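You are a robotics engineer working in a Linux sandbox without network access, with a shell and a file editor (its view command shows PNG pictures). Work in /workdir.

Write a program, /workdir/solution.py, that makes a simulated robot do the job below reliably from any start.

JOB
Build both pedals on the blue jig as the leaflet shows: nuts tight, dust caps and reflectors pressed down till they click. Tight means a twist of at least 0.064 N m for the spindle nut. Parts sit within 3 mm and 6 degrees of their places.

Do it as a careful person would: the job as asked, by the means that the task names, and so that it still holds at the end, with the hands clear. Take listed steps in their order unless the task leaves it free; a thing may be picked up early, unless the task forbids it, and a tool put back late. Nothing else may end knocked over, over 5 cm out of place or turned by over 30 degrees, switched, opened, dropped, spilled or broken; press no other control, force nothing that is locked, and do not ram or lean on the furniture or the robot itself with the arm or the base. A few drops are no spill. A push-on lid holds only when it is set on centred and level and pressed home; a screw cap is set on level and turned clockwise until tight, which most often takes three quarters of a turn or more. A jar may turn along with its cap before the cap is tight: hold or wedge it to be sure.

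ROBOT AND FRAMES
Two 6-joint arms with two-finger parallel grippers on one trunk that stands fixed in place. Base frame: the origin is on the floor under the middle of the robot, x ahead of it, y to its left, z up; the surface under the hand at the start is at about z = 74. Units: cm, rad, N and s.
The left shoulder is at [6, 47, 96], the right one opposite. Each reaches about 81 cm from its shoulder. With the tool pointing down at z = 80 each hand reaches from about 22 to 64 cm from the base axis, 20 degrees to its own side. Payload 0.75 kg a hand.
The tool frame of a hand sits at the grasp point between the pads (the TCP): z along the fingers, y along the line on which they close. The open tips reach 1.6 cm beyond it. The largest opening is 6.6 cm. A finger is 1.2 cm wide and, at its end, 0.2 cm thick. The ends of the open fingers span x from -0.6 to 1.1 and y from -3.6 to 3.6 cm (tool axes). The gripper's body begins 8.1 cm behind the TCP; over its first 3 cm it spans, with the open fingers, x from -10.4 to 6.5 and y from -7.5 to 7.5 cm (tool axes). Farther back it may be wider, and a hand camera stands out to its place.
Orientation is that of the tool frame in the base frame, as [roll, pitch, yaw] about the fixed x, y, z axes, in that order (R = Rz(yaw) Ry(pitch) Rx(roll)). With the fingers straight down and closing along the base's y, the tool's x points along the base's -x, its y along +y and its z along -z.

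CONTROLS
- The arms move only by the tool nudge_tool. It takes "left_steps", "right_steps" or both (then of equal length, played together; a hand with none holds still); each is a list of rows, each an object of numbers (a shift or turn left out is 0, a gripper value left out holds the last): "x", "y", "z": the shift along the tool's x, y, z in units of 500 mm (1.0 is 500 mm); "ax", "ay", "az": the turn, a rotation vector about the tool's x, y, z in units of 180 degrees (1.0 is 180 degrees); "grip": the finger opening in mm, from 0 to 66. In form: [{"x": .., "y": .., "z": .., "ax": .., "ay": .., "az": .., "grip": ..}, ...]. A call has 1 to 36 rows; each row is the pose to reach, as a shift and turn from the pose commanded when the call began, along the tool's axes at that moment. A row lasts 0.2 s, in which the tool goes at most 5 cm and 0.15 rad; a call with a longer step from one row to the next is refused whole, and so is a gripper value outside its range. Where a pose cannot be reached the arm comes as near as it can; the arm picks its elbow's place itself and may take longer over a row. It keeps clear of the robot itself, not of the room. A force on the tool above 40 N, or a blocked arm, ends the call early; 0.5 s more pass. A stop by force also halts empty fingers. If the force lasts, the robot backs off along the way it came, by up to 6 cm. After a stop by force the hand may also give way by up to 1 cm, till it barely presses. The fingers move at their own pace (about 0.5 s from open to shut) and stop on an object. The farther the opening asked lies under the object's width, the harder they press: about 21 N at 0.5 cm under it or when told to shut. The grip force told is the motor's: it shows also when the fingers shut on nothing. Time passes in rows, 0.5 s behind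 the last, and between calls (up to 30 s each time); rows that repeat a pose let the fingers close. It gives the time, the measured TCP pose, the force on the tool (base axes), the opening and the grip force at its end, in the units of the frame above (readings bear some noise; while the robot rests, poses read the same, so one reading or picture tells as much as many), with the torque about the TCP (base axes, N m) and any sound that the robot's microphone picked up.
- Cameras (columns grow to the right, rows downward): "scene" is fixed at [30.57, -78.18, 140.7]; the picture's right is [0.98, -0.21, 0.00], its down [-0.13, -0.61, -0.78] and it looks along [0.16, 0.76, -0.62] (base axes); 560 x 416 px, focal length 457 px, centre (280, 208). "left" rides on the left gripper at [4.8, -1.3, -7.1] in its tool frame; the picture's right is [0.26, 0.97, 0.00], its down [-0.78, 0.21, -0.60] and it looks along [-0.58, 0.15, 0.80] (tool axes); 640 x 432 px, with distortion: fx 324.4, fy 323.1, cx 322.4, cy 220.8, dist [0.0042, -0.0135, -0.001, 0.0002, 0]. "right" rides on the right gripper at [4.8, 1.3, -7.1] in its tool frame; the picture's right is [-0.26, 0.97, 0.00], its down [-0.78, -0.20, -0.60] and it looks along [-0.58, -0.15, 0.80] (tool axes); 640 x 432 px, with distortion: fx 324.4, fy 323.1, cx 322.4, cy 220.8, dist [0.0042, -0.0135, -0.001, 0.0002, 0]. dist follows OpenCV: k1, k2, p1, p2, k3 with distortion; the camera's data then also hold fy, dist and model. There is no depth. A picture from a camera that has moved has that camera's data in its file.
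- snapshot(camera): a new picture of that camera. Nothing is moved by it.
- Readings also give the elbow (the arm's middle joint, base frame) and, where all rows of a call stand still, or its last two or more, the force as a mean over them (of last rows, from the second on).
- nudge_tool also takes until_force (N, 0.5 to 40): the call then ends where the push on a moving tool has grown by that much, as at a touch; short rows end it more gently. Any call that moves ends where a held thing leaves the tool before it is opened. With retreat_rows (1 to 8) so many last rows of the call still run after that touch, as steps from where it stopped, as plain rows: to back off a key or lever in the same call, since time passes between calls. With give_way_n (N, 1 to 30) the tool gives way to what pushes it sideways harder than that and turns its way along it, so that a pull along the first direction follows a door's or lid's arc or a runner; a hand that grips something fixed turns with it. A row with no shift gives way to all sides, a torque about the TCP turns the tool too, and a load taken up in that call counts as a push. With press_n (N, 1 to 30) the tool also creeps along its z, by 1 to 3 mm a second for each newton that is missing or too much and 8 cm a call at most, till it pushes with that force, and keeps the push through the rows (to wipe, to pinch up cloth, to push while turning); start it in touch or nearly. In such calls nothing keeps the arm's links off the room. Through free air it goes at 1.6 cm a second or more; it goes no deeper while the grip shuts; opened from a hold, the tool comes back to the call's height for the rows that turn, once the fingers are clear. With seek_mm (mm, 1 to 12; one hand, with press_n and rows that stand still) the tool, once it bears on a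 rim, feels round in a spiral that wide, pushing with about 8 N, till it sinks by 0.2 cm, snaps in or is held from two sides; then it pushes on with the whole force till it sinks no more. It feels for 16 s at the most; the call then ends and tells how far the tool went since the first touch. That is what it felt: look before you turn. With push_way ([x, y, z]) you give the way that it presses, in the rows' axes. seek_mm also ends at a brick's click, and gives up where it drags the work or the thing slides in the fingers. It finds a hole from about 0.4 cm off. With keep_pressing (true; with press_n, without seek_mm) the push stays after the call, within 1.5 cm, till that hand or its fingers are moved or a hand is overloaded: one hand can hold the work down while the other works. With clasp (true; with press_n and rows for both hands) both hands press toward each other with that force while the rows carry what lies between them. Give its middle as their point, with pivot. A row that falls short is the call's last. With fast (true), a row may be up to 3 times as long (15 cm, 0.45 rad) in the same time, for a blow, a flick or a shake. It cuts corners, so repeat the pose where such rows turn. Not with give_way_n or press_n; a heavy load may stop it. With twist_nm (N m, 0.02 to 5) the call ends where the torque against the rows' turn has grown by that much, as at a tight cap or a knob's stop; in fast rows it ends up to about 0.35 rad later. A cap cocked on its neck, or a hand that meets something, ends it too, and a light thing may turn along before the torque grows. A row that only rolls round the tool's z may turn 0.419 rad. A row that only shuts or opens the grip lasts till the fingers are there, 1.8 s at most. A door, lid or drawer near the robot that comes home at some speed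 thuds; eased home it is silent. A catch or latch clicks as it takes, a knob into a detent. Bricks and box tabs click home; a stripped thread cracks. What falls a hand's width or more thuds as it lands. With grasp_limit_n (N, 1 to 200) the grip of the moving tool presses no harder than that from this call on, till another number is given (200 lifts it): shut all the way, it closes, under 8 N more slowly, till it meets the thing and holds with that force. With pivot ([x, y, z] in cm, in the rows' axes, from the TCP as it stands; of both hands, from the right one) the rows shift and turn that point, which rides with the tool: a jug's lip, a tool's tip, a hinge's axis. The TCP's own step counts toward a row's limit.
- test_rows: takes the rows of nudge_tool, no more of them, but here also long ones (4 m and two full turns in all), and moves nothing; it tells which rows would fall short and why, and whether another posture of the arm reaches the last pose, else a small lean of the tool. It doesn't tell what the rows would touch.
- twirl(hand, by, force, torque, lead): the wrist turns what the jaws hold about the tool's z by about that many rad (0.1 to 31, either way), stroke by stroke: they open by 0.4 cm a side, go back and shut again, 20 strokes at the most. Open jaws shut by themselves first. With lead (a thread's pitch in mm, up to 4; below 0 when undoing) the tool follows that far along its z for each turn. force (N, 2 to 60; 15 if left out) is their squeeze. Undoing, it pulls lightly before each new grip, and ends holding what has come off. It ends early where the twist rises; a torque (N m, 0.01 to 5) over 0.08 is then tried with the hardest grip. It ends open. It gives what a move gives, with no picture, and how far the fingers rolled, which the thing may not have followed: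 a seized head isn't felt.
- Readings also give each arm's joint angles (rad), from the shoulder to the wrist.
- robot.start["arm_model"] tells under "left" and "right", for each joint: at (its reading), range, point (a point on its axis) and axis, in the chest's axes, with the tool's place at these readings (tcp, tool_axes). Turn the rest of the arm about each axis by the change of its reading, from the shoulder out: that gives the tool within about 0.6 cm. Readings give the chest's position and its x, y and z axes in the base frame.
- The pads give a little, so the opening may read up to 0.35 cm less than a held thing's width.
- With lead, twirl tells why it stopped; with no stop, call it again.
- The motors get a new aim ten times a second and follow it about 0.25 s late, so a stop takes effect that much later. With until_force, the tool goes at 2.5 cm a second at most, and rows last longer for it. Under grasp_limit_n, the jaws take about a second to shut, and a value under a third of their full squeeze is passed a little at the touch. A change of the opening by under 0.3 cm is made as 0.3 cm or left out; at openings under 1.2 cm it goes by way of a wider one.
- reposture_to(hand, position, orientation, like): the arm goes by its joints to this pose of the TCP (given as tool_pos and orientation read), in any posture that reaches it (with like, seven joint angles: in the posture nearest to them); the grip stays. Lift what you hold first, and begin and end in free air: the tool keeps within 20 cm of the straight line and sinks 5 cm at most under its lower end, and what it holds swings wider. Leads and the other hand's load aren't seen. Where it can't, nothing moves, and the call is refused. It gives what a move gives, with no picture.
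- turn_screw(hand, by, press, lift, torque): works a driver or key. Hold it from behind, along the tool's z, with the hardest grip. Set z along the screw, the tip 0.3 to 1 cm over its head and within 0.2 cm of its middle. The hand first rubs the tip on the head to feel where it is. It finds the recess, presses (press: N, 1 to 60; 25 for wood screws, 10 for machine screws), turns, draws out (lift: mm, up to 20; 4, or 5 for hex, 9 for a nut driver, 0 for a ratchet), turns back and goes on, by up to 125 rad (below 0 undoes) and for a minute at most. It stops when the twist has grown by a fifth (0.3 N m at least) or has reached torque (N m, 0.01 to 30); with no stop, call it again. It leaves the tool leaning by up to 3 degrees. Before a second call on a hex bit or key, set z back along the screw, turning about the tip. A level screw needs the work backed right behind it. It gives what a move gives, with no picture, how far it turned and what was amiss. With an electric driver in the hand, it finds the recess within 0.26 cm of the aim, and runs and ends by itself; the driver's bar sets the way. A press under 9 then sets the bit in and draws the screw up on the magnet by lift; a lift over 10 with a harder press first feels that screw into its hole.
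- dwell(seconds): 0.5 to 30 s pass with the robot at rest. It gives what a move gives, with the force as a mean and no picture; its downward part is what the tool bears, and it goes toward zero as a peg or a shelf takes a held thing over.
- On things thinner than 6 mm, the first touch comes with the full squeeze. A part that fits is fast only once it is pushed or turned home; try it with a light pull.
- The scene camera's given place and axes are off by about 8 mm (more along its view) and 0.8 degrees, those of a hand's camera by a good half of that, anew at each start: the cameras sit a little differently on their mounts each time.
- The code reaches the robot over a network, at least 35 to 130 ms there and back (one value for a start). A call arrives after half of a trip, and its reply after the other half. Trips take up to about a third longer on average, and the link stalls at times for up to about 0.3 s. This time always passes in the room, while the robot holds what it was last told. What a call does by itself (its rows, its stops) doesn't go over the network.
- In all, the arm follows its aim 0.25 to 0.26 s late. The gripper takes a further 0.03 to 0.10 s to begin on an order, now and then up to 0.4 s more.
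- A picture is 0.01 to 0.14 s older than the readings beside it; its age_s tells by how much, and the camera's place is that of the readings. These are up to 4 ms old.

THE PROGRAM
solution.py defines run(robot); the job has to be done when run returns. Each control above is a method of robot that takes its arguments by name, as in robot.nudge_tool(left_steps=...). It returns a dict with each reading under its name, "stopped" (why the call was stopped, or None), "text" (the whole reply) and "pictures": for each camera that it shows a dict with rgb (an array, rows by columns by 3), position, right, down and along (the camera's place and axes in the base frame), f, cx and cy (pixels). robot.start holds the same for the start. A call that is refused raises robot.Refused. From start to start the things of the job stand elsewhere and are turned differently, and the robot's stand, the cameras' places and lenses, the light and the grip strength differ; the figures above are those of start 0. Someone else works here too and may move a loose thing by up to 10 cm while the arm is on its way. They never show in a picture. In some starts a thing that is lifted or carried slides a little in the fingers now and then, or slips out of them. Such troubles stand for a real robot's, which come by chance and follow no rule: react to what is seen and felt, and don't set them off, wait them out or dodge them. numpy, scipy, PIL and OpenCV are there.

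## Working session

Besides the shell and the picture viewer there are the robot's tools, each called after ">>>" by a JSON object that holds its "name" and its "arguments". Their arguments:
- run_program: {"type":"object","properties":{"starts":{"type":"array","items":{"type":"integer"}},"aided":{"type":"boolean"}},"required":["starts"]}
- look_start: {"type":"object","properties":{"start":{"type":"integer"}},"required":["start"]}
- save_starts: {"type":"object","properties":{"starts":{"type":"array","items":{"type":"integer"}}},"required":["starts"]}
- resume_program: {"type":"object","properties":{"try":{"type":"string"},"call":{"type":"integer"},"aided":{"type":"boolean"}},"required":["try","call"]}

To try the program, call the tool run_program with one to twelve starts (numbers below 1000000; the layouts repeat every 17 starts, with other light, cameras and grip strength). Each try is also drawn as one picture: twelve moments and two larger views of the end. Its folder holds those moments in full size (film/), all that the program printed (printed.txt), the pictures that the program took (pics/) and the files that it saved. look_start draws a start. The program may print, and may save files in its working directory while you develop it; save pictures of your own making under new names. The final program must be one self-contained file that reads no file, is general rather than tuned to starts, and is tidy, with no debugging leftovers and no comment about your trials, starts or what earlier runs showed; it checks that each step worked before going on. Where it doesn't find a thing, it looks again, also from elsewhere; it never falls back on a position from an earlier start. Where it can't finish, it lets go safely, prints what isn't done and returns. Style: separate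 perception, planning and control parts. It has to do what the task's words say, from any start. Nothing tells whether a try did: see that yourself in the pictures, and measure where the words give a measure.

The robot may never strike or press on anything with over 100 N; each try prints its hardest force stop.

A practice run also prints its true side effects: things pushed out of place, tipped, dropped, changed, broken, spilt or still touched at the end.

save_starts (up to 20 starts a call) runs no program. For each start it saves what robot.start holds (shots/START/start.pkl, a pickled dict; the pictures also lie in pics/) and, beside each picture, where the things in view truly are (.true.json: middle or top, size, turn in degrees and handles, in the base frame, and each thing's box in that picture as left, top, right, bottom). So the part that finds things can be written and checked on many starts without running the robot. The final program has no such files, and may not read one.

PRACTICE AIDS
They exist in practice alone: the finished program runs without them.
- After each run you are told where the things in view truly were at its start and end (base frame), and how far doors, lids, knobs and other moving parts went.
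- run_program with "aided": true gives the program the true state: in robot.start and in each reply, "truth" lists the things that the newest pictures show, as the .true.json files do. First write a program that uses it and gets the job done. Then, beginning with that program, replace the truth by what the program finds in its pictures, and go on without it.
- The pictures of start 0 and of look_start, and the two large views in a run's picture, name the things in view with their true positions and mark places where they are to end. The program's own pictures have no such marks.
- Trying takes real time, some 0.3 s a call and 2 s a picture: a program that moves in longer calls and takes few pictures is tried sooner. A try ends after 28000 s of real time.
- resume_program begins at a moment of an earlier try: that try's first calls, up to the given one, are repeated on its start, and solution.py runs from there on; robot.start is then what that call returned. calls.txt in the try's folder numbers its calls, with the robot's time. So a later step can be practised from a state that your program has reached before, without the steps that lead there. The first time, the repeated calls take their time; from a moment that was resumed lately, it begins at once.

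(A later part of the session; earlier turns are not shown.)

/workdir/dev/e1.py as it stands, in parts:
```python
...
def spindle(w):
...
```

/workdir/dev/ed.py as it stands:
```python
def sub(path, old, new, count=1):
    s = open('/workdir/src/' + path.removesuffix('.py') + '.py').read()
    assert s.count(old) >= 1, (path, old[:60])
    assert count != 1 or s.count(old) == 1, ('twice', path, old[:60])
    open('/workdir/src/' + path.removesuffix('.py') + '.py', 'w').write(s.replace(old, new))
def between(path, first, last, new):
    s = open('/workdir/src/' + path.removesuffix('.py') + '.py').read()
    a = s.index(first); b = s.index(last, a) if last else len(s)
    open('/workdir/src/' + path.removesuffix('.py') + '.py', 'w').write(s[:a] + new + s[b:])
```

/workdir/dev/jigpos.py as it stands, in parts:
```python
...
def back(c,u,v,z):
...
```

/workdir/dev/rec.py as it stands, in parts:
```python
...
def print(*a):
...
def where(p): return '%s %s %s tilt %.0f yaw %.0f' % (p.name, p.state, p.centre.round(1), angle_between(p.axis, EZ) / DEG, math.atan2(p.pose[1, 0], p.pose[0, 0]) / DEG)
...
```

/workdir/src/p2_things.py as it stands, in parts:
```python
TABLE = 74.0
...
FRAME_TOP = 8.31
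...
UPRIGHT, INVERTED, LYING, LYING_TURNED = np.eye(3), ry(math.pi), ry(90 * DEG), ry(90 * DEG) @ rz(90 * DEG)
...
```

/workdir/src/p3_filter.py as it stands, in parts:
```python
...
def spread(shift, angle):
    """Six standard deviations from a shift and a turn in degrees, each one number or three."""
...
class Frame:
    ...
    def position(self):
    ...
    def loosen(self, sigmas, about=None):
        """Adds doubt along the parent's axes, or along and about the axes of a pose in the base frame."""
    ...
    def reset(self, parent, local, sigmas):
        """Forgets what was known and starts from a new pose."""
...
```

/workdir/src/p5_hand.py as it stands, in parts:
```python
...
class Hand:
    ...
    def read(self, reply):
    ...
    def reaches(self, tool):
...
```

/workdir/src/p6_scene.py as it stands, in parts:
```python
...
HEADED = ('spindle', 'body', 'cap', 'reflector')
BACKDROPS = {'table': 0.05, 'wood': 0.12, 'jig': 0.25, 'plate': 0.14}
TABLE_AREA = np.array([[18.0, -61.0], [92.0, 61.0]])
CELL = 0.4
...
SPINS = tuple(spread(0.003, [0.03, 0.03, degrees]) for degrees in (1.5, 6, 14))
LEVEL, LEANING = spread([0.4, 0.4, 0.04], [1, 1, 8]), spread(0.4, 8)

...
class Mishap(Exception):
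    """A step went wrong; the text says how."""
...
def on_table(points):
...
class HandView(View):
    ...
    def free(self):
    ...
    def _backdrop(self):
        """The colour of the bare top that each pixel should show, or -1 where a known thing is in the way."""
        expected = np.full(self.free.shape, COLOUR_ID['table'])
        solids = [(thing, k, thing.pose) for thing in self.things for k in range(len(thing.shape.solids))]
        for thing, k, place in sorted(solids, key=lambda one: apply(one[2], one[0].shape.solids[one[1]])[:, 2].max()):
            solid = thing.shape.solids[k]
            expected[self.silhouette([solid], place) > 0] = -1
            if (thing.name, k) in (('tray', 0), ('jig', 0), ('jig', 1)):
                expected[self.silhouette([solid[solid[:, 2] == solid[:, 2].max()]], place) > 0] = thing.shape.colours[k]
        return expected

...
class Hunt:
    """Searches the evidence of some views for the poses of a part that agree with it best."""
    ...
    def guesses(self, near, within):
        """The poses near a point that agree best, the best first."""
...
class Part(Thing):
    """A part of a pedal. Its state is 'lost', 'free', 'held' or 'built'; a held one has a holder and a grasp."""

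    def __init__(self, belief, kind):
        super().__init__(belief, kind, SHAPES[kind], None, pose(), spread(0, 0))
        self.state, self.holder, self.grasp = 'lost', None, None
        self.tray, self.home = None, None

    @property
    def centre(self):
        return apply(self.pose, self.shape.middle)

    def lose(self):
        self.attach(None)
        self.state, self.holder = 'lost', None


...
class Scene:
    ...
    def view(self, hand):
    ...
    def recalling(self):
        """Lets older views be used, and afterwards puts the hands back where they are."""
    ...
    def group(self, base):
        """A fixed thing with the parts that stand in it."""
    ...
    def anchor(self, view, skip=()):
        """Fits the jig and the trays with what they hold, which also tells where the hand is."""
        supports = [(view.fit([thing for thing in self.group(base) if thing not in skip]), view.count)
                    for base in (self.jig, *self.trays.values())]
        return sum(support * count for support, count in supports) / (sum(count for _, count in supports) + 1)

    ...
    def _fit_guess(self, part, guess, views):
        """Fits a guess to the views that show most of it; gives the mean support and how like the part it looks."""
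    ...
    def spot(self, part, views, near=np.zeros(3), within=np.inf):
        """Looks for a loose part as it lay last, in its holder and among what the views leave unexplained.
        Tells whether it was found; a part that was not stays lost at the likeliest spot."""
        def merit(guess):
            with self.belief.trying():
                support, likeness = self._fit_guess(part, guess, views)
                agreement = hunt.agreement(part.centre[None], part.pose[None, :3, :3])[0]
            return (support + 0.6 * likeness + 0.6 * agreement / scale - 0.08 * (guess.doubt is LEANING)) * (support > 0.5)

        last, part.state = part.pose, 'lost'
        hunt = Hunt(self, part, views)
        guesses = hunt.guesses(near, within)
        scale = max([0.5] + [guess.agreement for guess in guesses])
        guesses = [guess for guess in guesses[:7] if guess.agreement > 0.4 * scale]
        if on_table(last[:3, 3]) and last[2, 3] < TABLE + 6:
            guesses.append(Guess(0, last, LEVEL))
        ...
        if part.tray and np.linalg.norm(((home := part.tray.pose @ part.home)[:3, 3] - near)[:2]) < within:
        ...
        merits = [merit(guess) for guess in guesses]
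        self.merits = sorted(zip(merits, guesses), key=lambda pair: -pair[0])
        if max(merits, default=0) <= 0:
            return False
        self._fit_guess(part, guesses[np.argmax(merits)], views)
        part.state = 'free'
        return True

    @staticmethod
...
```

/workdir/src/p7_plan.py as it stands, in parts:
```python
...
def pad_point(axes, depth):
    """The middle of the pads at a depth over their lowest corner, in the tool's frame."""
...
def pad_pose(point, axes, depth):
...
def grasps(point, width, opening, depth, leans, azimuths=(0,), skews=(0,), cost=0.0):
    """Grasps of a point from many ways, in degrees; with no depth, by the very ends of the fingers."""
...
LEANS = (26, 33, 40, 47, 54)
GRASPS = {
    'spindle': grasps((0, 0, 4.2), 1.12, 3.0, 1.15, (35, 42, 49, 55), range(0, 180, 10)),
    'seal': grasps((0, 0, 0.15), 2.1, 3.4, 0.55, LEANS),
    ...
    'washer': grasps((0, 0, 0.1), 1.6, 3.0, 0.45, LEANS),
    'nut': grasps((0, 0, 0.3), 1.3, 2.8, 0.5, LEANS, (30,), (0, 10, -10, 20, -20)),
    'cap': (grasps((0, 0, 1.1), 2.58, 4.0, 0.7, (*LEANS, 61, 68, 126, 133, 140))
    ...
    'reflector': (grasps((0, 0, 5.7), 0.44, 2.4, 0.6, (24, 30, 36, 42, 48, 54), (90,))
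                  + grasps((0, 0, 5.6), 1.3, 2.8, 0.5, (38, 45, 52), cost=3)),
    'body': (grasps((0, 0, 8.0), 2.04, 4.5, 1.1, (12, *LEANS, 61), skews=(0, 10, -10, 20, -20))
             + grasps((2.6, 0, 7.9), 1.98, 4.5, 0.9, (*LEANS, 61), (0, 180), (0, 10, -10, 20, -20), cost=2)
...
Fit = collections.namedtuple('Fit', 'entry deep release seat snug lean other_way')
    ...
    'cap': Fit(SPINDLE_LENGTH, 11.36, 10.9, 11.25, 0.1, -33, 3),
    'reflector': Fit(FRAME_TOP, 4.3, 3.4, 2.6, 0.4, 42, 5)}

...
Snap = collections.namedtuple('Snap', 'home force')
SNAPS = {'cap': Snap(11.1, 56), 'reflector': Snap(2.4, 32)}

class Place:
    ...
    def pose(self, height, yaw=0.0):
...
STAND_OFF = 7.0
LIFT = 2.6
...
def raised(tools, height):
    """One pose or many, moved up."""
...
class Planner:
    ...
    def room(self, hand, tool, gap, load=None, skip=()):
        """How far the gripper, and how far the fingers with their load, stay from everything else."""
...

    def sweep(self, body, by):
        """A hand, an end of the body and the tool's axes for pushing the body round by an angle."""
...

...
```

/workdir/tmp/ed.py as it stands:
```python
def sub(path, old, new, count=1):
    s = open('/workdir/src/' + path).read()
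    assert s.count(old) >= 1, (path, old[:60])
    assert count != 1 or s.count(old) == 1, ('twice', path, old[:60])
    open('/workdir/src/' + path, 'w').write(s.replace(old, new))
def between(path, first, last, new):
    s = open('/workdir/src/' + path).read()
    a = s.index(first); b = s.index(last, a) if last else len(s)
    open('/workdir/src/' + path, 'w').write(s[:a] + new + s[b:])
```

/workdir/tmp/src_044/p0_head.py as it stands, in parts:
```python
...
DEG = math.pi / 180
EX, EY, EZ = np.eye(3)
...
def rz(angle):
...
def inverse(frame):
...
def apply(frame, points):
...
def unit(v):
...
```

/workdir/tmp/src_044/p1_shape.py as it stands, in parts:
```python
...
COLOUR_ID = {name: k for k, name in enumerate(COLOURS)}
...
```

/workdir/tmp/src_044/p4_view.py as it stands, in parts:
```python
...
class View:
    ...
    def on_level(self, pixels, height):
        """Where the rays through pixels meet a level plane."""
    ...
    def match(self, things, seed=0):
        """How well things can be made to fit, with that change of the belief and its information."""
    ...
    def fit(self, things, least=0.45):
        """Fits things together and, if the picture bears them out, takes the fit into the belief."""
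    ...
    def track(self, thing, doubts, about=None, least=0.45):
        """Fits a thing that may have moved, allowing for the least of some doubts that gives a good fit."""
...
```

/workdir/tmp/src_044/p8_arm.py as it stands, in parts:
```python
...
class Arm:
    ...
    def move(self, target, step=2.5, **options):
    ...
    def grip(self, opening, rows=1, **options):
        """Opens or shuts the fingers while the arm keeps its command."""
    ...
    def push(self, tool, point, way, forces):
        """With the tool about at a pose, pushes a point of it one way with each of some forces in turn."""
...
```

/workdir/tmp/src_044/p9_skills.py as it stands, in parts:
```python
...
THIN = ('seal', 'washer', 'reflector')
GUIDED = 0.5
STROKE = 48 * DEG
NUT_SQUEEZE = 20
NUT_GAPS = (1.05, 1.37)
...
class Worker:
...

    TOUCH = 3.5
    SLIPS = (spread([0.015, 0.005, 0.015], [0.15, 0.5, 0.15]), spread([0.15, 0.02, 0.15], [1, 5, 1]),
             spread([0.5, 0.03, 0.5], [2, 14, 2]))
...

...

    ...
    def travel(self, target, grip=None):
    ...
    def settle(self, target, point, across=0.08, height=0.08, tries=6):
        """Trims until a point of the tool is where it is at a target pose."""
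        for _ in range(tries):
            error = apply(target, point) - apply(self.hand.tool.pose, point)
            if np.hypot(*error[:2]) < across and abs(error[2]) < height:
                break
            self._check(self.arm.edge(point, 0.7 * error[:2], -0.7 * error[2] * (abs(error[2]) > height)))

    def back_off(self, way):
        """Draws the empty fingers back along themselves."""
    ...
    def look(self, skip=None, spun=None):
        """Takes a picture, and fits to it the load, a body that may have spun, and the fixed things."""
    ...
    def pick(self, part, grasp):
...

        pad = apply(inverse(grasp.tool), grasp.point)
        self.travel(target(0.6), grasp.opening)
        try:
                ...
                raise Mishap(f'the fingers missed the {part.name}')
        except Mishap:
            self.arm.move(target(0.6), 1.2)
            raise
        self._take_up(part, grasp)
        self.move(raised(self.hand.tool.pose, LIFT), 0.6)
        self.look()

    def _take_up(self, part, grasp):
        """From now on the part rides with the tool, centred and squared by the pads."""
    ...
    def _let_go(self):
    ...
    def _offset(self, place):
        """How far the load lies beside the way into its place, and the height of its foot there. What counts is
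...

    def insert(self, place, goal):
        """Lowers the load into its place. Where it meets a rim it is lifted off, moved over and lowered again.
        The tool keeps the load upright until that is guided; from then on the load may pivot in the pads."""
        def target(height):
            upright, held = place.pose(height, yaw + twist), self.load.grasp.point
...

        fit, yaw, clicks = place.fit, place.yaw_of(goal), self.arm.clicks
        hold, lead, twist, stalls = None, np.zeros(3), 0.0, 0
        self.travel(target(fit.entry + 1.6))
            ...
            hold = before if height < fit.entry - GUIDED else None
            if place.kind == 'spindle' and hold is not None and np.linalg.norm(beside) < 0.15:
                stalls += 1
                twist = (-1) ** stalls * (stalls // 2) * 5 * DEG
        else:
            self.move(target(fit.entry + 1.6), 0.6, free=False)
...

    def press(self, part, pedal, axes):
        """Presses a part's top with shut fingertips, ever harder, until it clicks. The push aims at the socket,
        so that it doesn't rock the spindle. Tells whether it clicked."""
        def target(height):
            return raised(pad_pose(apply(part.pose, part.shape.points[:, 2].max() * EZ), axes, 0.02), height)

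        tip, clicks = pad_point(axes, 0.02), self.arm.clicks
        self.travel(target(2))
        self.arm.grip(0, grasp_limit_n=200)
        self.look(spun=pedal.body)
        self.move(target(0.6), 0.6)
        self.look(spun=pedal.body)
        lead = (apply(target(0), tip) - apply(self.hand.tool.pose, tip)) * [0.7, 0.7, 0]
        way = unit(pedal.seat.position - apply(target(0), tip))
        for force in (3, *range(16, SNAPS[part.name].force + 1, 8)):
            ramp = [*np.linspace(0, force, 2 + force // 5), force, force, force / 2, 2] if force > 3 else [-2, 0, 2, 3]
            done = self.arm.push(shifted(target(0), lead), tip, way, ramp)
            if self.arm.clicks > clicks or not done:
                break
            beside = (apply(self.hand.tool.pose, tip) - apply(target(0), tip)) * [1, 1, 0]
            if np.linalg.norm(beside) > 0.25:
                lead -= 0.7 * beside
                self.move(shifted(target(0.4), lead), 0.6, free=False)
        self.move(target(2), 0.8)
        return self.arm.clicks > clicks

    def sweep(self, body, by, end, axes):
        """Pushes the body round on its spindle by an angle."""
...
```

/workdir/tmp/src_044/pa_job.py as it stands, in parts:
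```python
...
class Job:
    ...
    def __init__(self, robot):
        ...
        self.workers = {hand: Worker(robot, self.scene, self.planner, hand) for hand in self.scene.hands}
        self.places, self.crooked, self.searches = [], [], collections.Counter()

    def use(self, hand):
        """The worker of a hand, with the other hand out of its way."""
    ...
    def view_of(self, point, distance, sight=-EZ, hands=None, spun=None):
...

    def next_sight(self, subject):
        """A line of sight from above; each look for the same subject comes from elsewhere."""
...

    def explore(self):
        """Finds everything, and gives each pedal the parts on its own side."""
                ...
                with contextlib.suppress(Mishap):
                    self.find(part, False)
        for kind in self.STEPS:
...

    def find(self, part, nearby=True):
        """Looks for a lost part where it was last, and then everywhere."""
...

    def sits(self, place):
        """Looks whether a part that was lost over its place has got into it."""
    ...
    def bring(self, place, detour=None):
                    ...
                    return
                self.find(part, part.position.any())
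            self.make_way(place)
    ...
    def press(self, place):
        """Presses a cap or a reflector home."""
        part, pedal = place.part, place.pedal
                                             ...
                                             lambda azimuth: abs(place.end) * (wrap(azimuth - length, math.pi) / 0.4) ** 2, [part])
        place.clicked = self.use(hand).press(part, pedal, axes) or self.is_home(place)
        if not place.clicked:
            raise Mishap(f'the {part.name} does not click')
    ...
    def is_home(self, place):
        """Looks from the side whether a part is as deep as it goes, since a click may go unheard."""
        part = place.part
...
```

View /workdir/tmp/a.png

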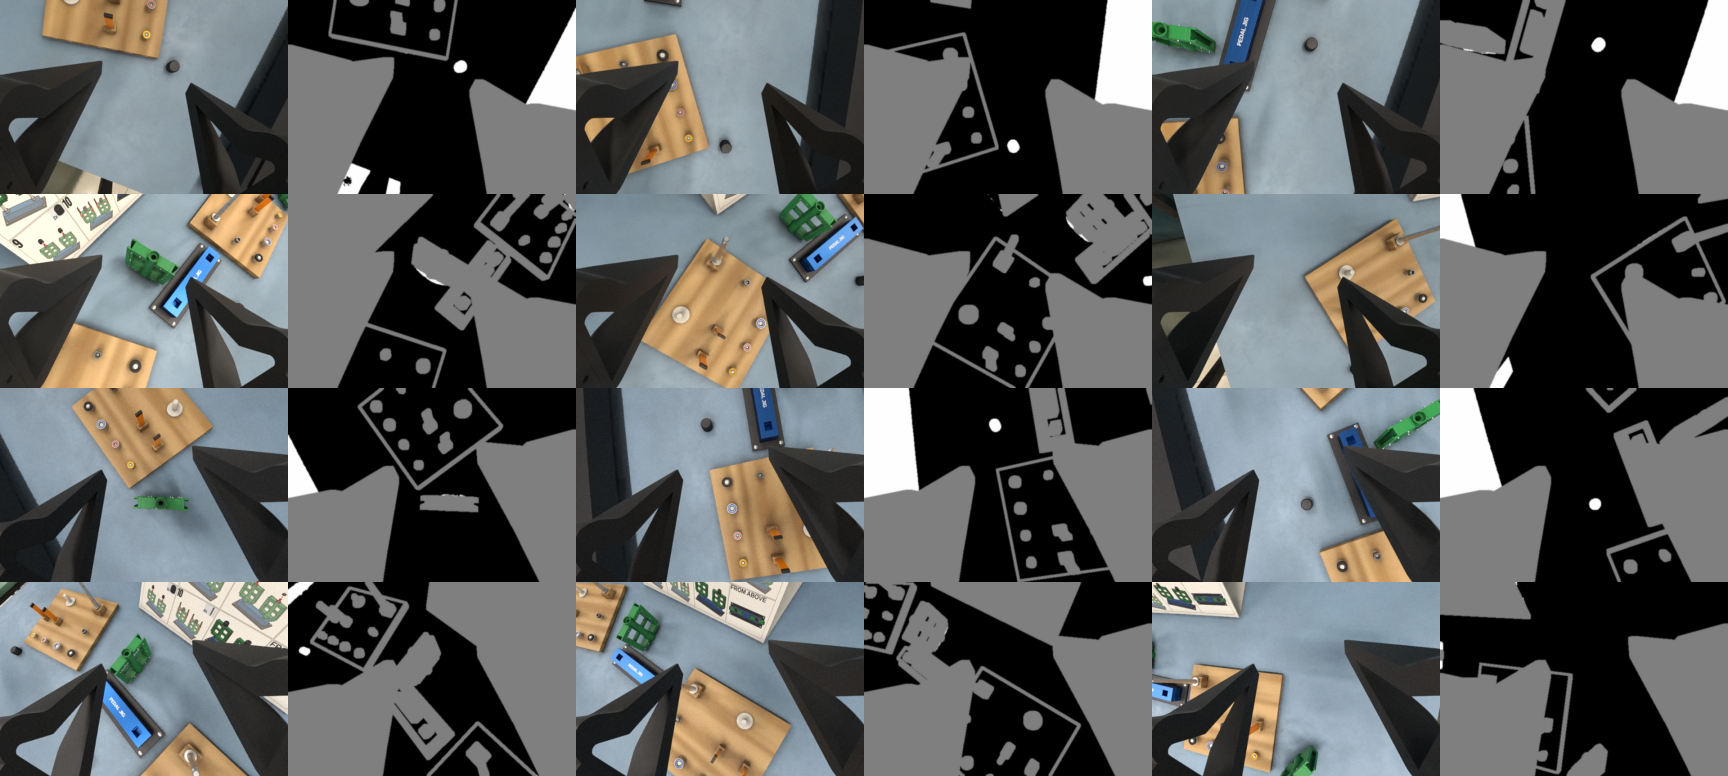

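```bash
cd /workdir/dev; python - <<'EOF'
from ed import *
sub('p6_scene', "TABLE_AREA = np.array([[18.0, -61.0], [92.0, 61.0]])", "TABLE_AREA = np.array([[22.0, -60.0], [92.0, 60.0]])")
sub('p6_scene', """        expected = np.full(self.free.shape, COLOUR_ID['table'])
""", """        expected = np.where(on_table(self.on_level(np.indices(self.size).T, TABLE)), COLOUR_ID['table'], -1)
""")
EOF
cd ..; ls -d runs/044_* runs/043_* | OMP_NUM_THREADS=1 xargs -P2 -n 10 python tmp/s6.py
```

```text
044_start122 34s body 1.59 d 0.0 a 0 | cap 1.75 d 0.0 a 0 | body 1.59 d 0.0 a 0 | cap 1.70 d 0.1 a 0
043_start112 37s body 1.55 d 0.2 a 180 !! body free [49.9 12.3 76.7] tilt 72 yaw -177 old tilt 108 | cap 1.73 d 0.0 a 0 | body 1.54 d 0.1 a 0 | cap 1.84 d 0.1 a 0
044_start123 34s body 1.57 d 0.1 a 0 | cap 1.72 d 0.0 a 0 | body 1.48 d 0.1 a 0 | cap 1.74 d 0.1 a 0
043_start113 32s body 1.44 d 0.0 a 0 | cap 1.88 d 0.0 a 0 | body 1.39 d 0.0 a 0 | cap 1.71 d 0.0 a 0
044_start124 34s body 1.59 d 0.0 a 0 | cap 1.71 d 0.0 a 0 | body 1.34 d 0.2 a 0 | cap 1.52 d 0.1 a 179 !! cap free [ 59.5 -27.4  75. ] tilt 1 yaw -118 old tilt 180
043_start114 37s body 1.58 d 0.0 a 0 | cap 1.85 d 0.0 a 0 | body 1.47 d 0.1 a 0 | cap 1.76 d 0.0 a 0
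044_start125 38s body 1.54 d 0.0 a 0 | cap 1.77 d 0.0 a 0 | body 1.62 d 0.0 a 0 | cap 1.30 d 0.2 a 169 !! cap free [ 51.1 -10.9  75.4] tilt 20 yaw -138 old tilt 151
043_start115 37s body 1.56 d 0.1 a 0 | cap 1.72 d 0.0 a 0 | body 1.60 d 0.2 a 0 | cap 1.43 d 0.1 a 180 !! cap free [44.8  7.7 75. ] tilt 180 yaw -38 old tilt 0
044_start126 33s body 1.62 d 0.1 a 0 | cap 1.82 d 0.1 a 0 | body 1.54 d 0.0 a 0 | cap 1.72 d 0.0 a 0
043_start116 36s body 1.53 d 0.1 a 0 | cap 1.73 d 0.0 a 0 | body 1.57 d 0.0 a 0 | cap 1.70 d 0.0 a 0
044_start127 28s body 1.55 d 0.1 a 0 | cap 1.80 d 0.1 a 0 | body 1.42 d 0.1 a 0 | cap 1.75 d 0.0 a 0
043_start117 34s body 1.61 d 0.1 a 0 | cap 1.85 d 0.0 a 0 | body 1.56 d 0.1 a 0 | cap 1.73 d 0.1 a 0
044_start128 36s body 1.55 d 0.0 a 0 | cap 1.74 d 0.0 a 0 | body 1.54 d 0.0 a 0 | cap 1.40 d 0.1 a 17 !! cap free [50.1 11.6 75.4] tilt 18 yaw -73 old tilt 1
043_start118 28s body 1.56 d 0.1 a 0 | cap 1.76 d 0.0 a 0 | body 1.35 d 0.3 a 0 | cap 1.47 d 0.2 a 180 !! cap free [59.7 44.6 75. ] tilt 180 yaw 119 old tilt 0
044_start129 36s body 1.54 d 0.2 a 180 !! body free [49.9 12.6 76.7] tilt 72 yaw -177 old tilt 108 | cap 1.74 d 0.0 a 0 | body 1.50 d 0.2 a 0 | cap 1.81 d 0.2 a 0
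043_start119 33s body 1.52 d 0.1 a 0 | cap 1.75 d 0.1 a 0 | body 1.62 d 0.1 a 0 | cap 1.77 d 0.1 a 0
044_start130 36s body 1.51 d 0.0 a 0 | cap 1.89 d 0.0 a 0 | body 1.30 d 0.1 a 0 | cap 1.72 d 0.1 a 1
043_start120 33s body 1.54 d 0.1 a 0 | cap 1.85 d 0.1 a 0 | body 1.43 d 0.1 a 0 | cap 1.71 d 0.1 a 0
044_start131 40s body 1.62 d 0.1 a 0 | cap 1.86 d 0.1 a 0 | body 1.46 d 0.0 a 0 | cap 1.74 d 0.1 a 0
043_start121 46s body 1.55 d 0.0 a 0 | cap 1.91 d 0.0 a 0 | body 1.48 d 0.0 a 0 | cap 1.77 d 0.0 a 0
```

```bash
cd /workdir; cat dev/lifts.py; python dev/lifts.py 044 | cut -c1-220 | grep -iE "refl|spind" | head -90
```

```text
import sys, glob, re, pickle, numpy as np
np.set_printoptions(suppress=True, precision=2, linewidth=200)
rows = []
for run in sorted(sum((glob.glob(f'/workdir/runs/{a}_start*') for a in sys.argv[1:]), [])):
    try: f = open(run + '/calls.pkl', 'rb')
    except OSError: continue
    calls = {}
    while True:
        try: c = pickle.load(f); calls[c[0]] = c
        except Exception: break
    L = open(run + '/log.txt').read().splitlines(); kind = None; picking = False
    for i, l in enumerate(L):
        m = re.match(r'#(\d+) (.*)', l)
        if not m: continue
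        n, t = int(m[1]), m[2]
        if t.startswith('PICK'): picking = True; side = t.split()[1]
        if picking and t.startswith('  track'): kind = t.split()[1]
        if picking and t.startswith('  grip 0'):
            picking = False
            if n + 1 not in calls or side + '_ft_force' not in calls[n + 1][3]: continue
            a, b = calls[n][3], calls[n + 1][3]
            look = next((x for x in L[i + 1:i + 5] if 'look' in x), '')
            rows.append((kind, run[-12:], n, b[side + '_ft_force'][2], np.array(b[side + '_tool_pos']) - a[side + '_tool_pos'], a[side + '_ft_force'], re.findall(r'tray (\S+)', look)))
for kind in sorted({r[0] for r in rows}):
    F = np.array([r[3] for r in rows if r[0] == kind]); D = np.array([r[4] for r in rows if r[0] == kind])
    print(kind, len(F), 'Fz', np.percentile(F, [0, 10, 50, 90, 100]), 'move', D.mean(0), D.std(0))
for r in rows:
    if r[3] < -5 or any(float(s.split('/')[0]) < 0.6 and int(s.split('/')[1]) > 100 for s in r[6]): print(*r)
reflector 28 Fz [-8.2  -4.84 -2.9  -1.84 -1.6 ] move [-0.11  0.05  2.51] [0.18 0.22 0.25]
spindle 21 Fz [-4.1 -4.  -3.6 -2.9 -2.8] move [ 0.08 -0.    2.84] [0.08 0.19 0.23]
reflector 044_start124 1430 -7.5 [-0.36  0.32  2.21] [2.5, 0.7, 0.3] ['0.03/328']
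reflector 044_start124 1465 -3.7 [-0.12 -0.09  2.14] [-3.5, -4.1, 18.1] ['0.02/107']
reflector 044_start129 1244 -8.1 [-0.53  0.04  1.82] [1.5, -0.2, 0.2] ['0.06/449']
reflector 044_start129 1328 -2.6 [-0.24  0.1   2.38] [0.1, 0.6, 6.0] ['0.02/204']
reflector 044_start131 1220 -8.2 [-0.38 -0.35  1.91] [0.4, 0.0, 0.2] ['0.06/434']
```

```bash
cd /workdir; cat > dev/pr.py <<'EOF'
import sys, glob, re
for run in sorted(sum((glob.glob(f'/workdir/runs/{a}_start*') for a in sys.argv[1:]), [])):
    try: L = open(run + '/log.txt').read().splitlines()
    except OSError: continue
    cur = None; out = []
    for l in L:
        m = re.match(r'#(\d+) (.*)', l)
        if not m: continue
        t = m[2]
        if t.startswith('== BUILD'):
            cur = [m[1] + ' ' + t.split("'s ")[1].split()[0][:4]] if 'cap' in t or 'refl' in t else None
            if cur: out.append(cur)
        if cur is None: continue
        if t.startswith('PRESS'): cur.append('P')
        if t.startswith(' push'):
            v = re.findall(r'[-\d.]+', t); cur.append('%d(%s,%s,%s)' % (float(v[0]), *('%.1f' % float(x) for x in v[1:4])))
        if t.startswith('heard'): cur.append('*' + t[6:].strip("[]'"))
    for c in out: print(run[-12:], *c)
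EOF
python dev/pr.py 040 041 044 | cut -c1-250
```

```text
s/040_start1 1617 cap P 3(0.5,2.1,0.9) *snap 16(1.0,2.0,-0.2)
s/040_start1 1660 cap P 3(2.6,-0.7,1.3) 16(2.5,-0.8,1.4) *snap 24(1.2,-1.4,0.3)
s/040_start1 1715 refl P 3(-3.0,-0.4,-0.8) *snap 16(-2.2,-1.0,-1.5)
s/040_start1 1756 refl P 3(1.1,1.8,-0.5) *snap 16(1.0,2.4,-1.7)
s/040_start1 1798 refl P 3(2.5,4.8,-0.8) *snap 16(4.3,5.8,-1.2)
s/040_start1 1852 refl P 3(0.6,1.6,1.4) *snap 16(0.5,0.1,-0.9)
s/040_start3 999 cap P 3(1.5,0.4,0.9) *snap 16(0.2,0.7,-0.1)
s/040_start3 1048 cap
s/040_start3 1060 cap P 3(1.8,-1.4,2.1) 16(1.8,-1.3,2.0) *snap 24(1.5,-1.6,0.9)
s/040_start3 1100 refl P 3(4.2,5.8,-2.3) *snap 16(0.8,2.4,-1.8)
s/040_start3 1181 refl P *snap 3(1.0,0.5,-1.1)
s/040_start3 1231 refl P 3(-1.6,0.3,0.9) *snap 16(-1.7,0.2,-0.9)
s/040_start3 1280 refl P 3(-0.2,-1.1,0.5) *snap 16(-0.0,-1.8,-1.2)
s/040_start9 1018 cap
s/040_start9 1021 cap
s/040_start9 1025 cap P 3(-0.4,-0.6,0.8) 16(-0.0,-0.7,0.5) *snap 24(-1.0,0.2,-0.3)
s/040_start9 1089 cap
s/040_start9 1124 cap
041_start102 1367 cap P 3(1.1,-0.1,1.9) *snap 16(0.8,0.2,0.9)
041_start102 1409 cap P 3(-0.4,0.3,1.7) *snap 16(-0.3,-0.2,0.3)
041_start102 1459 refl P 3(-2.2,-1.4,0.2) *snap 16(-0.3,1.6,-3.2)
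041_start102 1515 refl P 3(0.8,1.3,0.1) *snap 16(0.6,2.5,-1.4)
041_start102 1560 refl P 3(1.6,2.3,0.6) *snap 16(1.8,2.3,-0.9)
041_start102 1619 refl P 3(1.7,2.8,1.7) 16(1.6,1.6,0.4) *snap 24(1.4,2.0,-0.8)
041_start107 1129 cap P 3(-0.8,0.3,-2.5) *snap 16(-0.1,0.3,-3.8)
041_start107 1171 cap P 3(0.6,-2.2,0.7) *snap 16(0.0,-2.9,-0.5)
041_start107 1242 refl P 3(2.5,2.6,-0.4) *snap 16(0.2,2.0,-1.8)
041_start107 1287 refl P 3(-1.3,-0.5,-0.2) *snap 16(-2.0,-1.4,-2.1)
041_start107 1329 refl P 3(-4.9,-3.5,-3.5) 16(0.5,4.7,-6.7) 24(-2.5,0.3,-3.7) 32(-3.2,-2.3,-4.2)
041_start107 1395 refl P 3(-0.4,2.5,-0.3) *snap 16(-0.2,3.0,-1.6)
041_start109 1171 cap P 3(0.9,-0.3,1.5) *snap 16(1.3,0.3,0.3)
041_start109 1221 cap P 3(0.9,0.9,1.4) *snap 16(0.6,0.1,0.0)
041_start109 1263 refl P 3(-1.0,-1.5,-0.6) 16(-2.8,-1.9,-4.1) *snap 24(-0.3,-0.0,-2.5)
041_start109 1320 refl P 3(1.7,-0.1,-0.6) *snap 16(0.6,-0.0,-1.9)
041_start109 1367 refl P 3(3.1,1.7,0.3) *snap 16(3.2,2.6,-1.2)
041_start109 1434 refl P 3(1.0,0.8,0.3) *snap 16(0.7,-0.9,-1.4)
041_start110 2488 cap P 3(2.5,-3.6,1.2) *snap 16(0.2,-1.8,-0.2)
041_start110 2532 cap P 3(-1.6,-0.7,0.7) *snap 16(-2.2,-1.4,-0.6)
041_start110 2573 refl P 3(-1.0,-0.3,-0.5) *snap 16(-1.6,-0.6,-1.7)
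041_start110 2624 refl P 3(-0.2,0.3,0.6) *snap 16(-0.0,0.2,-0.7)
041_start110 2678 refl P 3(-0.2,-0.5,-0.2) *snap 16(-0.5,-1.6,-1.8)
041_start110 2722 refl P 3(-0.5,-0.1,-0.8) *snap 16(-1.2,0.2,-1.6)
041_start111 1039 cap *thud
041_start111 1076 cap
041_start111 1090 cap
041_start111 1090 cap
041_start111 1090 cap
041_start111 1090 cap
041_start111 1090 cap P 3(-1.0,1.7,1.3) *snap 16(-1.3,1.4,0.0)
041_start111 1140 refl P 3(-0.1,0.2,-0.4) *snap 16(-0.6,-0.8,-2.1)
041_start111 1188 refl P 3(1.3,-1.7,0.0) *snap 16(0.4,-1.1,-2.0)
044_start123 998 cap P 3(1.4,0.9,0.9) *snap 16(1.3,1.8,-0.1)
044_start123 1044 cap P 3(0.6,2.1,1.4) *snap 16(-0.6,1.3,0.5)
044_start123 1087 refl P 3(1.6,1.2,-0.3) *snap 16(0.3,2.3,-1.2)
044_start123 1135 refl P 3(-1.4,-0.2,-1.1) *snap 16(-2.8,0.1,-2.8)
044_start123 1190 refl P 3(-0.7,0.0,0.7) *snap 16(-0.8,-0.1,-0.6)
044_start123 1236 refl P 3(-1.1,0.2,-0.2) *snap 16(-1.3,1.6,-2.0)
044_start124 1138 cap P 3(1.2,-0.4,1.8) 16(0.7,-0.0,1.7) *snap 24(0.4,0.4,0.4)
044_start124 1191 cap P 3(0.8,-1.1,1.3) *snap 16(0.8,-0.9,0.0)
044_start124 1266 refl P 3(-0.1,-0.0,1.2) *snap 16(0.9,-0.3,-0.1)
044_start124 1324 refl P 3(1.0,0.6,-0.2) *snap 16(1.2,1.1,-1.6)
044_start124 1370 refl P 3(0.3,0.0,-0.1) *snap 16(0.1,-0.1,-1.3)
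044_start124 1413 refl *thud
044_start124 1434 refl
044_start124 1445 refl P 3(-2.9,-0.2,-1.1) *snap 16(-0.7,-1.2,-1.7)
044_start125 1085 cap P 3(-0.8,-1.2,0.5) *snap 16(-2.1,-1.1,-0.7)
044_start125 1127 cap
044_start125 1140 cap
044_start126 1164 cap P 3(0.1,-1.1,1.4) *snap 16(-0.4,-1.1,-0.1)
044_start126 1204 cap P 3(0.8,0.5,2.0) *snap 16(0.6,-0.1,1.0)
044_start126 1245 refl P 3(-0.9,-0.7,0.3) *snap 16(-1.3,-0.3,-1.3)
044_start126 1300 refl P 3(-0.6,0.4,-0.7) *snap 16(0.4,0.1,-1.8)
044_start126 1339 refl P 3(0.2,-1.2,-0.1) *snap 16(0.0,-1.5,-1.5)
044_start126 1383 refl P 3(0.2,0.0,0.4) *snap 16(-0.4,-0.1,-1.0)
044_start127 1281 cap P 3(1.2,0.7,1.5) 16(1.1,-0.5,1.4) *snap 24(0.4,-1.0,0.5)
044_start127 1327 cap P 3(1.2,-1.5,1.1) 16(0.2,-0.9,1.1) *snap 24(-0.0,-0.9,0.1)
044_start127 1364 refl P 3(-3.3,0.8,-4.1) 16(-3.2,0.6,-4.1) 24(-3.2,0.2,-4.2) 32(-4.9,-2.4,-2.4)
044_start127 1436 refl P 3(-0.6,1.7,-1.1) *snap 16(-0.8,2.1,-2.1)
044_start127 1479 refl P 3(-0.5,0.3,-0.6) *snap 16(-1.1,0.0,-1.7)
044_start127 1521 refl P 3(1.6,0.1,0.3) *snap 16(0.8,-0.5,-1.5)
044_start128 979 cap
044_start128 1001 cap P 3(-0.5,0.6,1.1) *snap 16(-1.8,0.6,-0.2)
044_start128 1043 cap P 3(0.9,0.2,1.3) 16(0.4,-0.0,1.2) *snap 24(0.3,0.6,-0.1)
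044_start128 1102 refl P 3(-1.0,1.6,-0.2) *snap 16(-1.7,2.1,-1.7)
044_start128 1151 refl
044_start128 1235 refl P 3(-0.2,1.1,0.1) *snap 16(-1.6,1.1,-1.5)
044_start128 1262 refl P 3(-1.4,2.7,0.2) *snap 16(-1.4,1.5,-1.9)
044_start128 1314 refl P 3(-0.4,0.8,0.1) *snap 16(-1.0,-0.4,-0.7)
044_start129 1130 cap P 3(1.1,1.9,1.1) 16(1.6,1.0,0.9) 24(1.3,0.9,1.0) *snap 32(1.7,1.6,-0.2)
044_start129 1182 cap P 3(2.2,-1.6,1.9) *snap 16(1.9,-1.8,0.5)
044_start129 1219 refl *thud
044_start129 1248 refl
044_start129 1391 refl
044_start129 1409 refl
044_start130 1070 cap P 3(1.6,2.3,1.5) *snap 16(0.9,3.0,0.5)
044_start130 1128 cap P 3(0.5,0.3,2.2) *snap 16(0.1,-0.1,1.1)
044_start130 1173 refl P 3(3.0,-0.2,-0.1) *snap 16(1.8,1.4,-0.1)
044_start130 1238 refl P 3(0.5,-0.5,-0.4) *snap 16(0.0,0.1,-2.7)
044_start130 1290 refl P 3(0.0,-1.0,0.9) *snap 16(-0.3,-1.0,-0.5)
044_start130 1346 refl P 3(1.9,-2.1,0.8) *snap 16(-0.1,-0.3,-1.4)
044_start131 1114 cap P 3(1.9,-1.8,1.1) 16(0.6,-0.6,1.1) *snap 24(0.7,-0.7,0.0)
044_start131 1158 cap P 3(0.9,-2.4,1.4) *snap 16(1.3,-2.2,-0.1)
044_start131 1202 refl *thud
044_start131 1224 refl
044_start131 1226 refl
044_start131 1228 refl
044_start131 1230 refl
```

```bash
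cd /workdir/dev; python - <<'EOF'
from ed import *
# ---- finder
sub('p6_scene', '''        self.merits = sorted(zip(merits, guesses), key=lambda pair: -pair[0])
''', '')
sub('p6_scene', '''        self._fit_guess(part, guesses[np.argmax(merits)], views)
''', '''        self._fit_guess(part, guesses[np.argmax(merits)], views)
        if part.name not in HEADED and part.axis @ (EZ - EX / 2) < 0:
            part.local = part.local @ pose(2 * part.shape.middle, INVERTED)
''')
sub('p6_scene', '''        Tells whether it was found; a part that was not stays lost at the likeliest spot."""''', '''        Tells whether it was found. A part that is alike at both ends is taken to face up, or else toward the robot."""''')
sub('p6_scene', '''        """Fits the jig and the trays with what they hold, which also tells where the hand is."""
        supports = [(view.fit([thing for thing in self.group(base) if thing not in skip]), view.count)
                    for base in (self.jig, *self.trays.values())]
''', '''        """Fits the jig and the trays with what they hold, which also tells where the hand is. A tray may have been shoved."""
        supports = []
        for base in (self.jig, *self.trays.values()):
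            supports.append((view.fit([thing for thing in self.group(base) if thing not in skip]), view.count))
            if base is not self.jig and supports[-1][0] < 0.25 and view.count > 150:
                view.track(base, SHOVES, pose(apply(base.pose, base.shape.middle)), 0.65)
''')
sub('p6_scene', '''LEVEL, LEANING = ''', '''SHOVES = (spread([0.5, 0.5, 0], [0, 0, 2]), spread([1.5, 1.5, 0], [0, 0, 6]))
LEVEL, LEANING = ''')
between('pa_job', '    def next_sight(self, subject):', '    def explore(self):', '''    def next_sight(self):
        """A line of sight: straight down at first, and then slanting in ever new directions."""
        self.sights += 1
        return -EZ + 0.55 * (self.sights > 1) * rz(2.2 * self.sights) @ EX

    def views_around(self, point, distance):
        views = []
        for _ in range(3):
            with contextlib.suppress(Mishap):
                views.append(self.view_of(point, distance, self.next_sight()))
        return views

    def survey(self):
        """Views of the whole table."""
        sight, views = self.next_sight(), []
        for hand, (x, y) in itertools.product(self.scene.hands, self.LOOKOUTS):
            with contextlib.suppress(Mishap):
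                views.append(self.view_of(np.array([x, y * hand.side, TABLE]), 32, sight, [hand]))
        return views

''')
sub('pa_job', "self.places, self.crooked, self.searches = [], [], collections.Counter()", "self.places, self.crooked, self.sights = [], [], 0")
sub('pa_job', "self.find(part, False)", "self.find(part)")
sub('pa_job', "self.find(part, part.position.any())", "self.find(part)")
between('pa_job', '    def find(self, part, nearby=True):', '    def sits(self, place):', '''    def find(self, part):
        """Looks for a lost part around where it was last, and then all over the table."""
        last = np.array([*part.centre[:2], TABLE + 2])
        if not (on_table(last) and self.follow_up(part, self.views_around(last, 30), last, 30)
                or self.follow_up(part, self.survey(), last, np.inf)):
            part.reset(None, pose(last), spread(0, 0))
            raise Mishap(f'the {part.name} was not found')

    def follow_up(self, part, views, last, within):
        """Looks closely at whatever may be a part in some views, and at its holder; tells whether it was found."""
        with self.scene.recalling():
            leads = Hunt(self.scene, part, views).leads(last, within) if views else []
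        if part.tray and np.linalg.norm(((home := part.tray.pose @ part.home)[:3, 3] - last)[:2]) < min(within, 2.5):
            leads.append(home)
        for lead in leads:
            part.reset(None, lead, spread(0, 0))
            part.state = 'free'
            close = self.views_around(part.centre, 14 + 1.5 * part.shape.radius)
            with self.scene.recalling():
                if self.scene.spot(part, close, part.centre, part.shape.radius + 3):
                    return True
        return False

''')
# ---- press
between('p9_skills', '    def press(self, part, pedal, axes):', '    def sweep(', '''    def press(self, part, pedal, axes):
        """Presses a part's top with shut fingertips, ever harder, and tells whether it clicked.
        The push aims at the socket, so that it doesn't rock the spindle."""
        def target(height):
            return raised(pad_pose(apply(part.pose, part.shape.points[:, 2].max() * EZ), axes, 0.02), height)

        tip, clicks, on_top = pad_point(axes, 0.02), self.arm.clicks, True
        self.travel(target(2))
        self.arm.grip(0, grasp_limit_n=200)
        self.look(spun=pedal.body)
        self.move(target(0.6), 0.6)
        self.look(spun=pedal.body)
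        self.settle(target(0.35), tip, 0.08, 0.15, 4)
        self.settle(target(-0.15), tip, tries=3)
        touch, way = self.hand.tool.pose, unit(pedal.seat.position - apply(target(0), tip))
        for force in range(16, SNAPS[part.name].force + 1, 8):
            done = self.arm.push(touch, tip, way, [*np.linspace(5, force, 1 + force // 5), force, force, force / 2, 4])
            beside = apply(self.hand.tool.pose, tip) - apply(target(0), tip)
            on_top = beside[2] > -0.3 and np.hypot(*beside[:2]) < 0.6
            if self.arm.clicks > clicks or not (done and on_top):
                break
        self.move(target(2), 0.8)
        if self.arm.clicks == clicks and not on_top:
            raise Mishap(f'the fingertips slid off the {part.name}')
        return self.arm.clicks > clicks

''')
sub('pa_job', '''        """Presses a cap or a reflector home."""''', '''        """Presses a cap or a reflector home. One that stays silent under the hardest push twice may be home already."""''')
sub('pa_job', '''        place.clicked = self.use(hand).press(part, pedal, axes) or self.is_home(place)
''', '''        place.clicked = any(self.use(hand).press(part, pedal, axes) for _ in range(2)) or self.is_home(place)
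''')
sub('pa_job', '''"""Looks from the side whether a part is as deep as it goes, since a click may go unheard."""''', '''"""Looks from the side whether a part is as deep as it goes."""''')
sub('p7_plan', "'reflector': Snap(2.4, 32)}", "'reflector': Snap(2.4, 40)}")
# ---- settle guard, pick, jam
sub('p9_skills', '''        """Trims until a point of the tool is where it is at a target pose."""
        for _ in range(tries):
            error = apply(target, point) - apply(self.hand.tool.pose, point)
            if np.hypot(*error[:2]) < across and abs(error[2]) < height:
                break
''', '''        """Trims until a point of the tool is where it is at a target pose, or the tool is blocked."""
        for _ in range(tries):
            error = apply(target, point) - apply(self.hand.tool.pose, point)
            if np.hypot(*error[:2]) < across and abs(error[2]) < height or np.linalg.norm(self.hand.force) > self.BLOCKED:
                break
''')
sub('p9_skills', "    TOUCH = 3.5\n", "    TOUCH, JAMMED, BLOCKED = 3.5, 5.5, 16.0\n")
sub('p9_skills', '''        except Mishap:
            self.arm.move(target(0.6), 1.2)
            raise
        self._take_up(part, grasp)
        self.move(raised(self.hand.tool.pose, LIFT), 0.6)
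        self.look()
''', '''            self._lift(part, grasp)
        except Mishap:
            part.failures.append(planned)
            self.back_off(STAND_OFF / 2)
            raise

    def _lift(self, part, grasp):
        """Lifts a gripped part clear. If it jams in its holder and takes the tray along, both are put back."""
        tray, gripped = part.parent, self.hand.tool.pose
        self._take_up(part, grasp)
        self.move(raised(gripped, LIFT), 0.6)
        if tray and self.hand.force[2] < -self.JAMMED and self.scene.view(self.hand).match([tray])[0] < 0.3:
            self.move(gripped, 0.4, free=False)
            self._let_go().reset(tray, part.home, self.SHIFTS[0])
            part.state = 'free'
            tray.loosen(SHOVES[0])
            raise Mishap(f'the {part.name} jams in its holder')
        self.look()
''')
sub('p9_skills', '''        pad = apply(inverse(grasp.tool), grasp.point)
''', '''        pad, planned = apply(inverse(grasp.tool), grasp.point), target()
''')
sub('p6_scene', '''        self.tray, self.home = None, None
''', '''        self.tray, self.home, self.failures = None, None, []
''')
sub('p6_scene', '''    """A part of a pedal. Its state is 'lost', 'free', 'held' or 'built'; a held one has a holder and a grasp."""''',
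'''    """A part of a pedal. Its state is 'lost', 'free', 'held' or 'built'; a held one has a holder and a grasp.
    Most have a home on a tray. Failures are the tool's poses at which it could not be taken."""''')
# ---- spindle twist
sub('p9_skills', "hold, lead, twist, stalls = None, np.zeros(3), 0.0, 0", "hold, lead, twist = None, np.zeros(3), 0.0")
sub('p9_skills', '''            if place.kind == 'spindle' and hold is not None and np.linalg.norm(beside) < 0.15:
                stalls += 1
                twist = (-1) ** stalls * (stalls // 2) * 5 * DEG
''', '''            if place.kind == 'spindle' and height < ON_HEXAGON:
                for twist in self._twists(place, target, twist, hop):
                    self.move(target(height - 0.6), 0.6, free=False, rest=0)
                    if self._offset(place)[1] < height - 0.3:
                        height -= 0.6
                        break
''')
sub('p9_skills', '''    def insert(self, place, goal):
''', '''    def _twists(self, place, start, span):
        """Turns about the socket, in small steps from a start to either side, for which there is room and reach."""
        pivot, tool, steps = place.pose(0), self.hand.tool.pose, []
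        for way in (1, -1):
            for angle in way * np.arange(3, span + 1, 3) * DEG:
                turned = pivot @ pose(axes=rz(angle)) @ inverse(pivot) @ tool
                if not self.hand.reaches(turned) or self.planner.room(self.hand, turned, self.hand.gap)[0] < 0.8:
                    break
                steps.append(start + angle)
            steps += steps[-2::-1] if way > 0 else []
        return steps + [start]

    def insert(self, place, goal):
''')
sub('p9_skills', "for twist in self._twists(place, target, twist, hop):", "for twist in self._twists(place, twist, 33 if twisted else 9):")
sub('p9_skills', '''                        height -= 0.6
                        break
''', '''                        height -= 0.6
                        break
                twisted = True
''')
sub('p9_skills', "hold, lead, twist = None, np.zeros(3), 0.0", "hold, lead, twist, twisted = None, np.zeros(3), 0.0, False")
sub('p9_skills', "GUIDED = 0.5\n", "GUIDED = 0.5\nON_HEXAGON = 1.05\n")
sub('p9_skills', '''        The tool keeps the load upright until that is guided; from then on the load may pivot in the pads."""''',
'''        The tool keeps the load upright until that is guided; from then on the load may pivot in the pads.
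        A spindle that bears on its hexagon is twisted until it sinks."""''')
# ---- grasps
sub('p7_plan', "    'spindle': grasps((0, 0, 4.2), 1.12, 3.0, 1.15, (35, 42, 49, 55), range(0, 180, 10)),",
"""    'spindle': (grasps((0, 0, 4.2), 1.12, 3.0, 1.15, (35, 42, 49, 55), range(0, 60, 10))
                + grasps((0, 0, 4.2), 1.12, 2.6, None, (45, 60, 75, 90, 105, 120, 135), range(0, 60, 20), cost=3)
                + grasps((0, 0, 7.5), 0.9, 2.2, None, (45, 60, 75, 90, 105, 120, 135), range(0, 60, 20), cost=5)),""")
sub('p7_plan', "    'nut': grasps((0, 0, 0.3), 1.3, 2.8, 0.5, LEANS, (30,), (0, 10, -10, 20, -20)),",
"""    'nut': (grasps((0, 0, 0.3), 1.3, 2.8, 0.5, LEANS, (30,), (0, 10, -10, 20, -20))
            + grasps((0, 0, 0.3), 1.4, 2.8, None, (40, 50, 60, 75, 90, 110), cost=8)),""")
sub('p7_plan', """                  + grasps((0, 0, 5.6), 1.3, 2.8, 0.5, (38, 45, 52), cost=3)),""",
"""                  + grasps((0, 0, 5.6), 1.3, 2.8, 0.5, (38, 45, 52), cost=3)
                  + grasps((0, 0, 3.0), 1.28, 2.6, None, (75, 90, 105, 120, 135), cost=5)),""")
sub('p7_plan', "'reflector': Fit(FRAME_TOP, 4.3, 3.4, 2.6, 0.4, 42, 5)}", "'reflector': Fit(FRAME_TOP, 4.3, 3.4, 2.6, 0.4, 42, 15)}")
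EOF
cd ..; grep -n "def _access" -B22 -A12 src/p7_plan.py
```

```text
387-            cost[h][usable] = self.strain(hand, runs[1:]) + attitude[usable] + np.minimum(0.1 * self.strain(hand, runs[:2]), 4)
388-        checked, ways = np.zeros(cost.shape, bool), collections.defaultdict(int)
389-        if part.state == 'held':
390-            cost[:, 0], checked[:, 0] = np.inf, True
391-            cost[hands.index(part.holder), 0, -1, 0] = 0
392-
393-        for _ in range(600):
394-            chain, total = self._cheapest(cost, stops, np.array([hold.cost for hold in holds]), detour)
395-            fresh = [index for index in chain if not checked[index]]
396-            if not fresh:
397-                break
398-            for h, p, g, s in fresh:
399-                tool = self.grasp_pose(poses[p] @ spins[s], holds[g]) if p < stops else tools[p, g, s]
400-                extra, ways[h, p, g, s] = self._access(hands[h], tool, rises[p], holds[g], p == 0, part)
401-                cost[h, p, g, s] += extra
402-                checked[h, p, g, s] = True
403-        if fresh or not chain:
404-            return Leg(np.inf, None, None, None, False)
405-        (h, _, g, s), (_, p, _, t) = chain[:2]
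406-        grasp = holds[g]._replace(tool=spins[s] @ holds[g].tool, point=apply(spins[s], holds[g].point), ways=(ways[chain[0]],))
407-        return Leg(total, hands[h], grasp, tools[p, g, t] @ inverse(grasp.tool), p >= stops)
408-
409:    def _access(self, hand, tool, rise, grasp, taking, part):
410-        """The cost of the room at a grasp, over it and on the best way to it or from it; and that way."""
411-        gap, best = grasp.opening - 0.4 * (not taking), (np.inf, 0)
412-        least = self.crowding(hand, [tool, raised(tool, rise / 2), raised(tool, rise)], gap, [part])
413-        for way in grasp.ways if taking else (0,):
414-            run = [approach(tool, way, share) for share in (0.5, 1)]
415-            if least + 2 * way < best[0] and hand.reaches(run[1]):
416-                best = min(best, (max(least, self.crowding(hand, run, gap, [part])) + 2 * way, way))
417-        return best
418-
419-    @staticmethod
420-    def _cheapest(cost, stops, grasp_costs, detour):
421-        """The indices (hand, pose, grasp, spin) of takes and puts from the first pose to a pose beyond stops, and their cost."""
```

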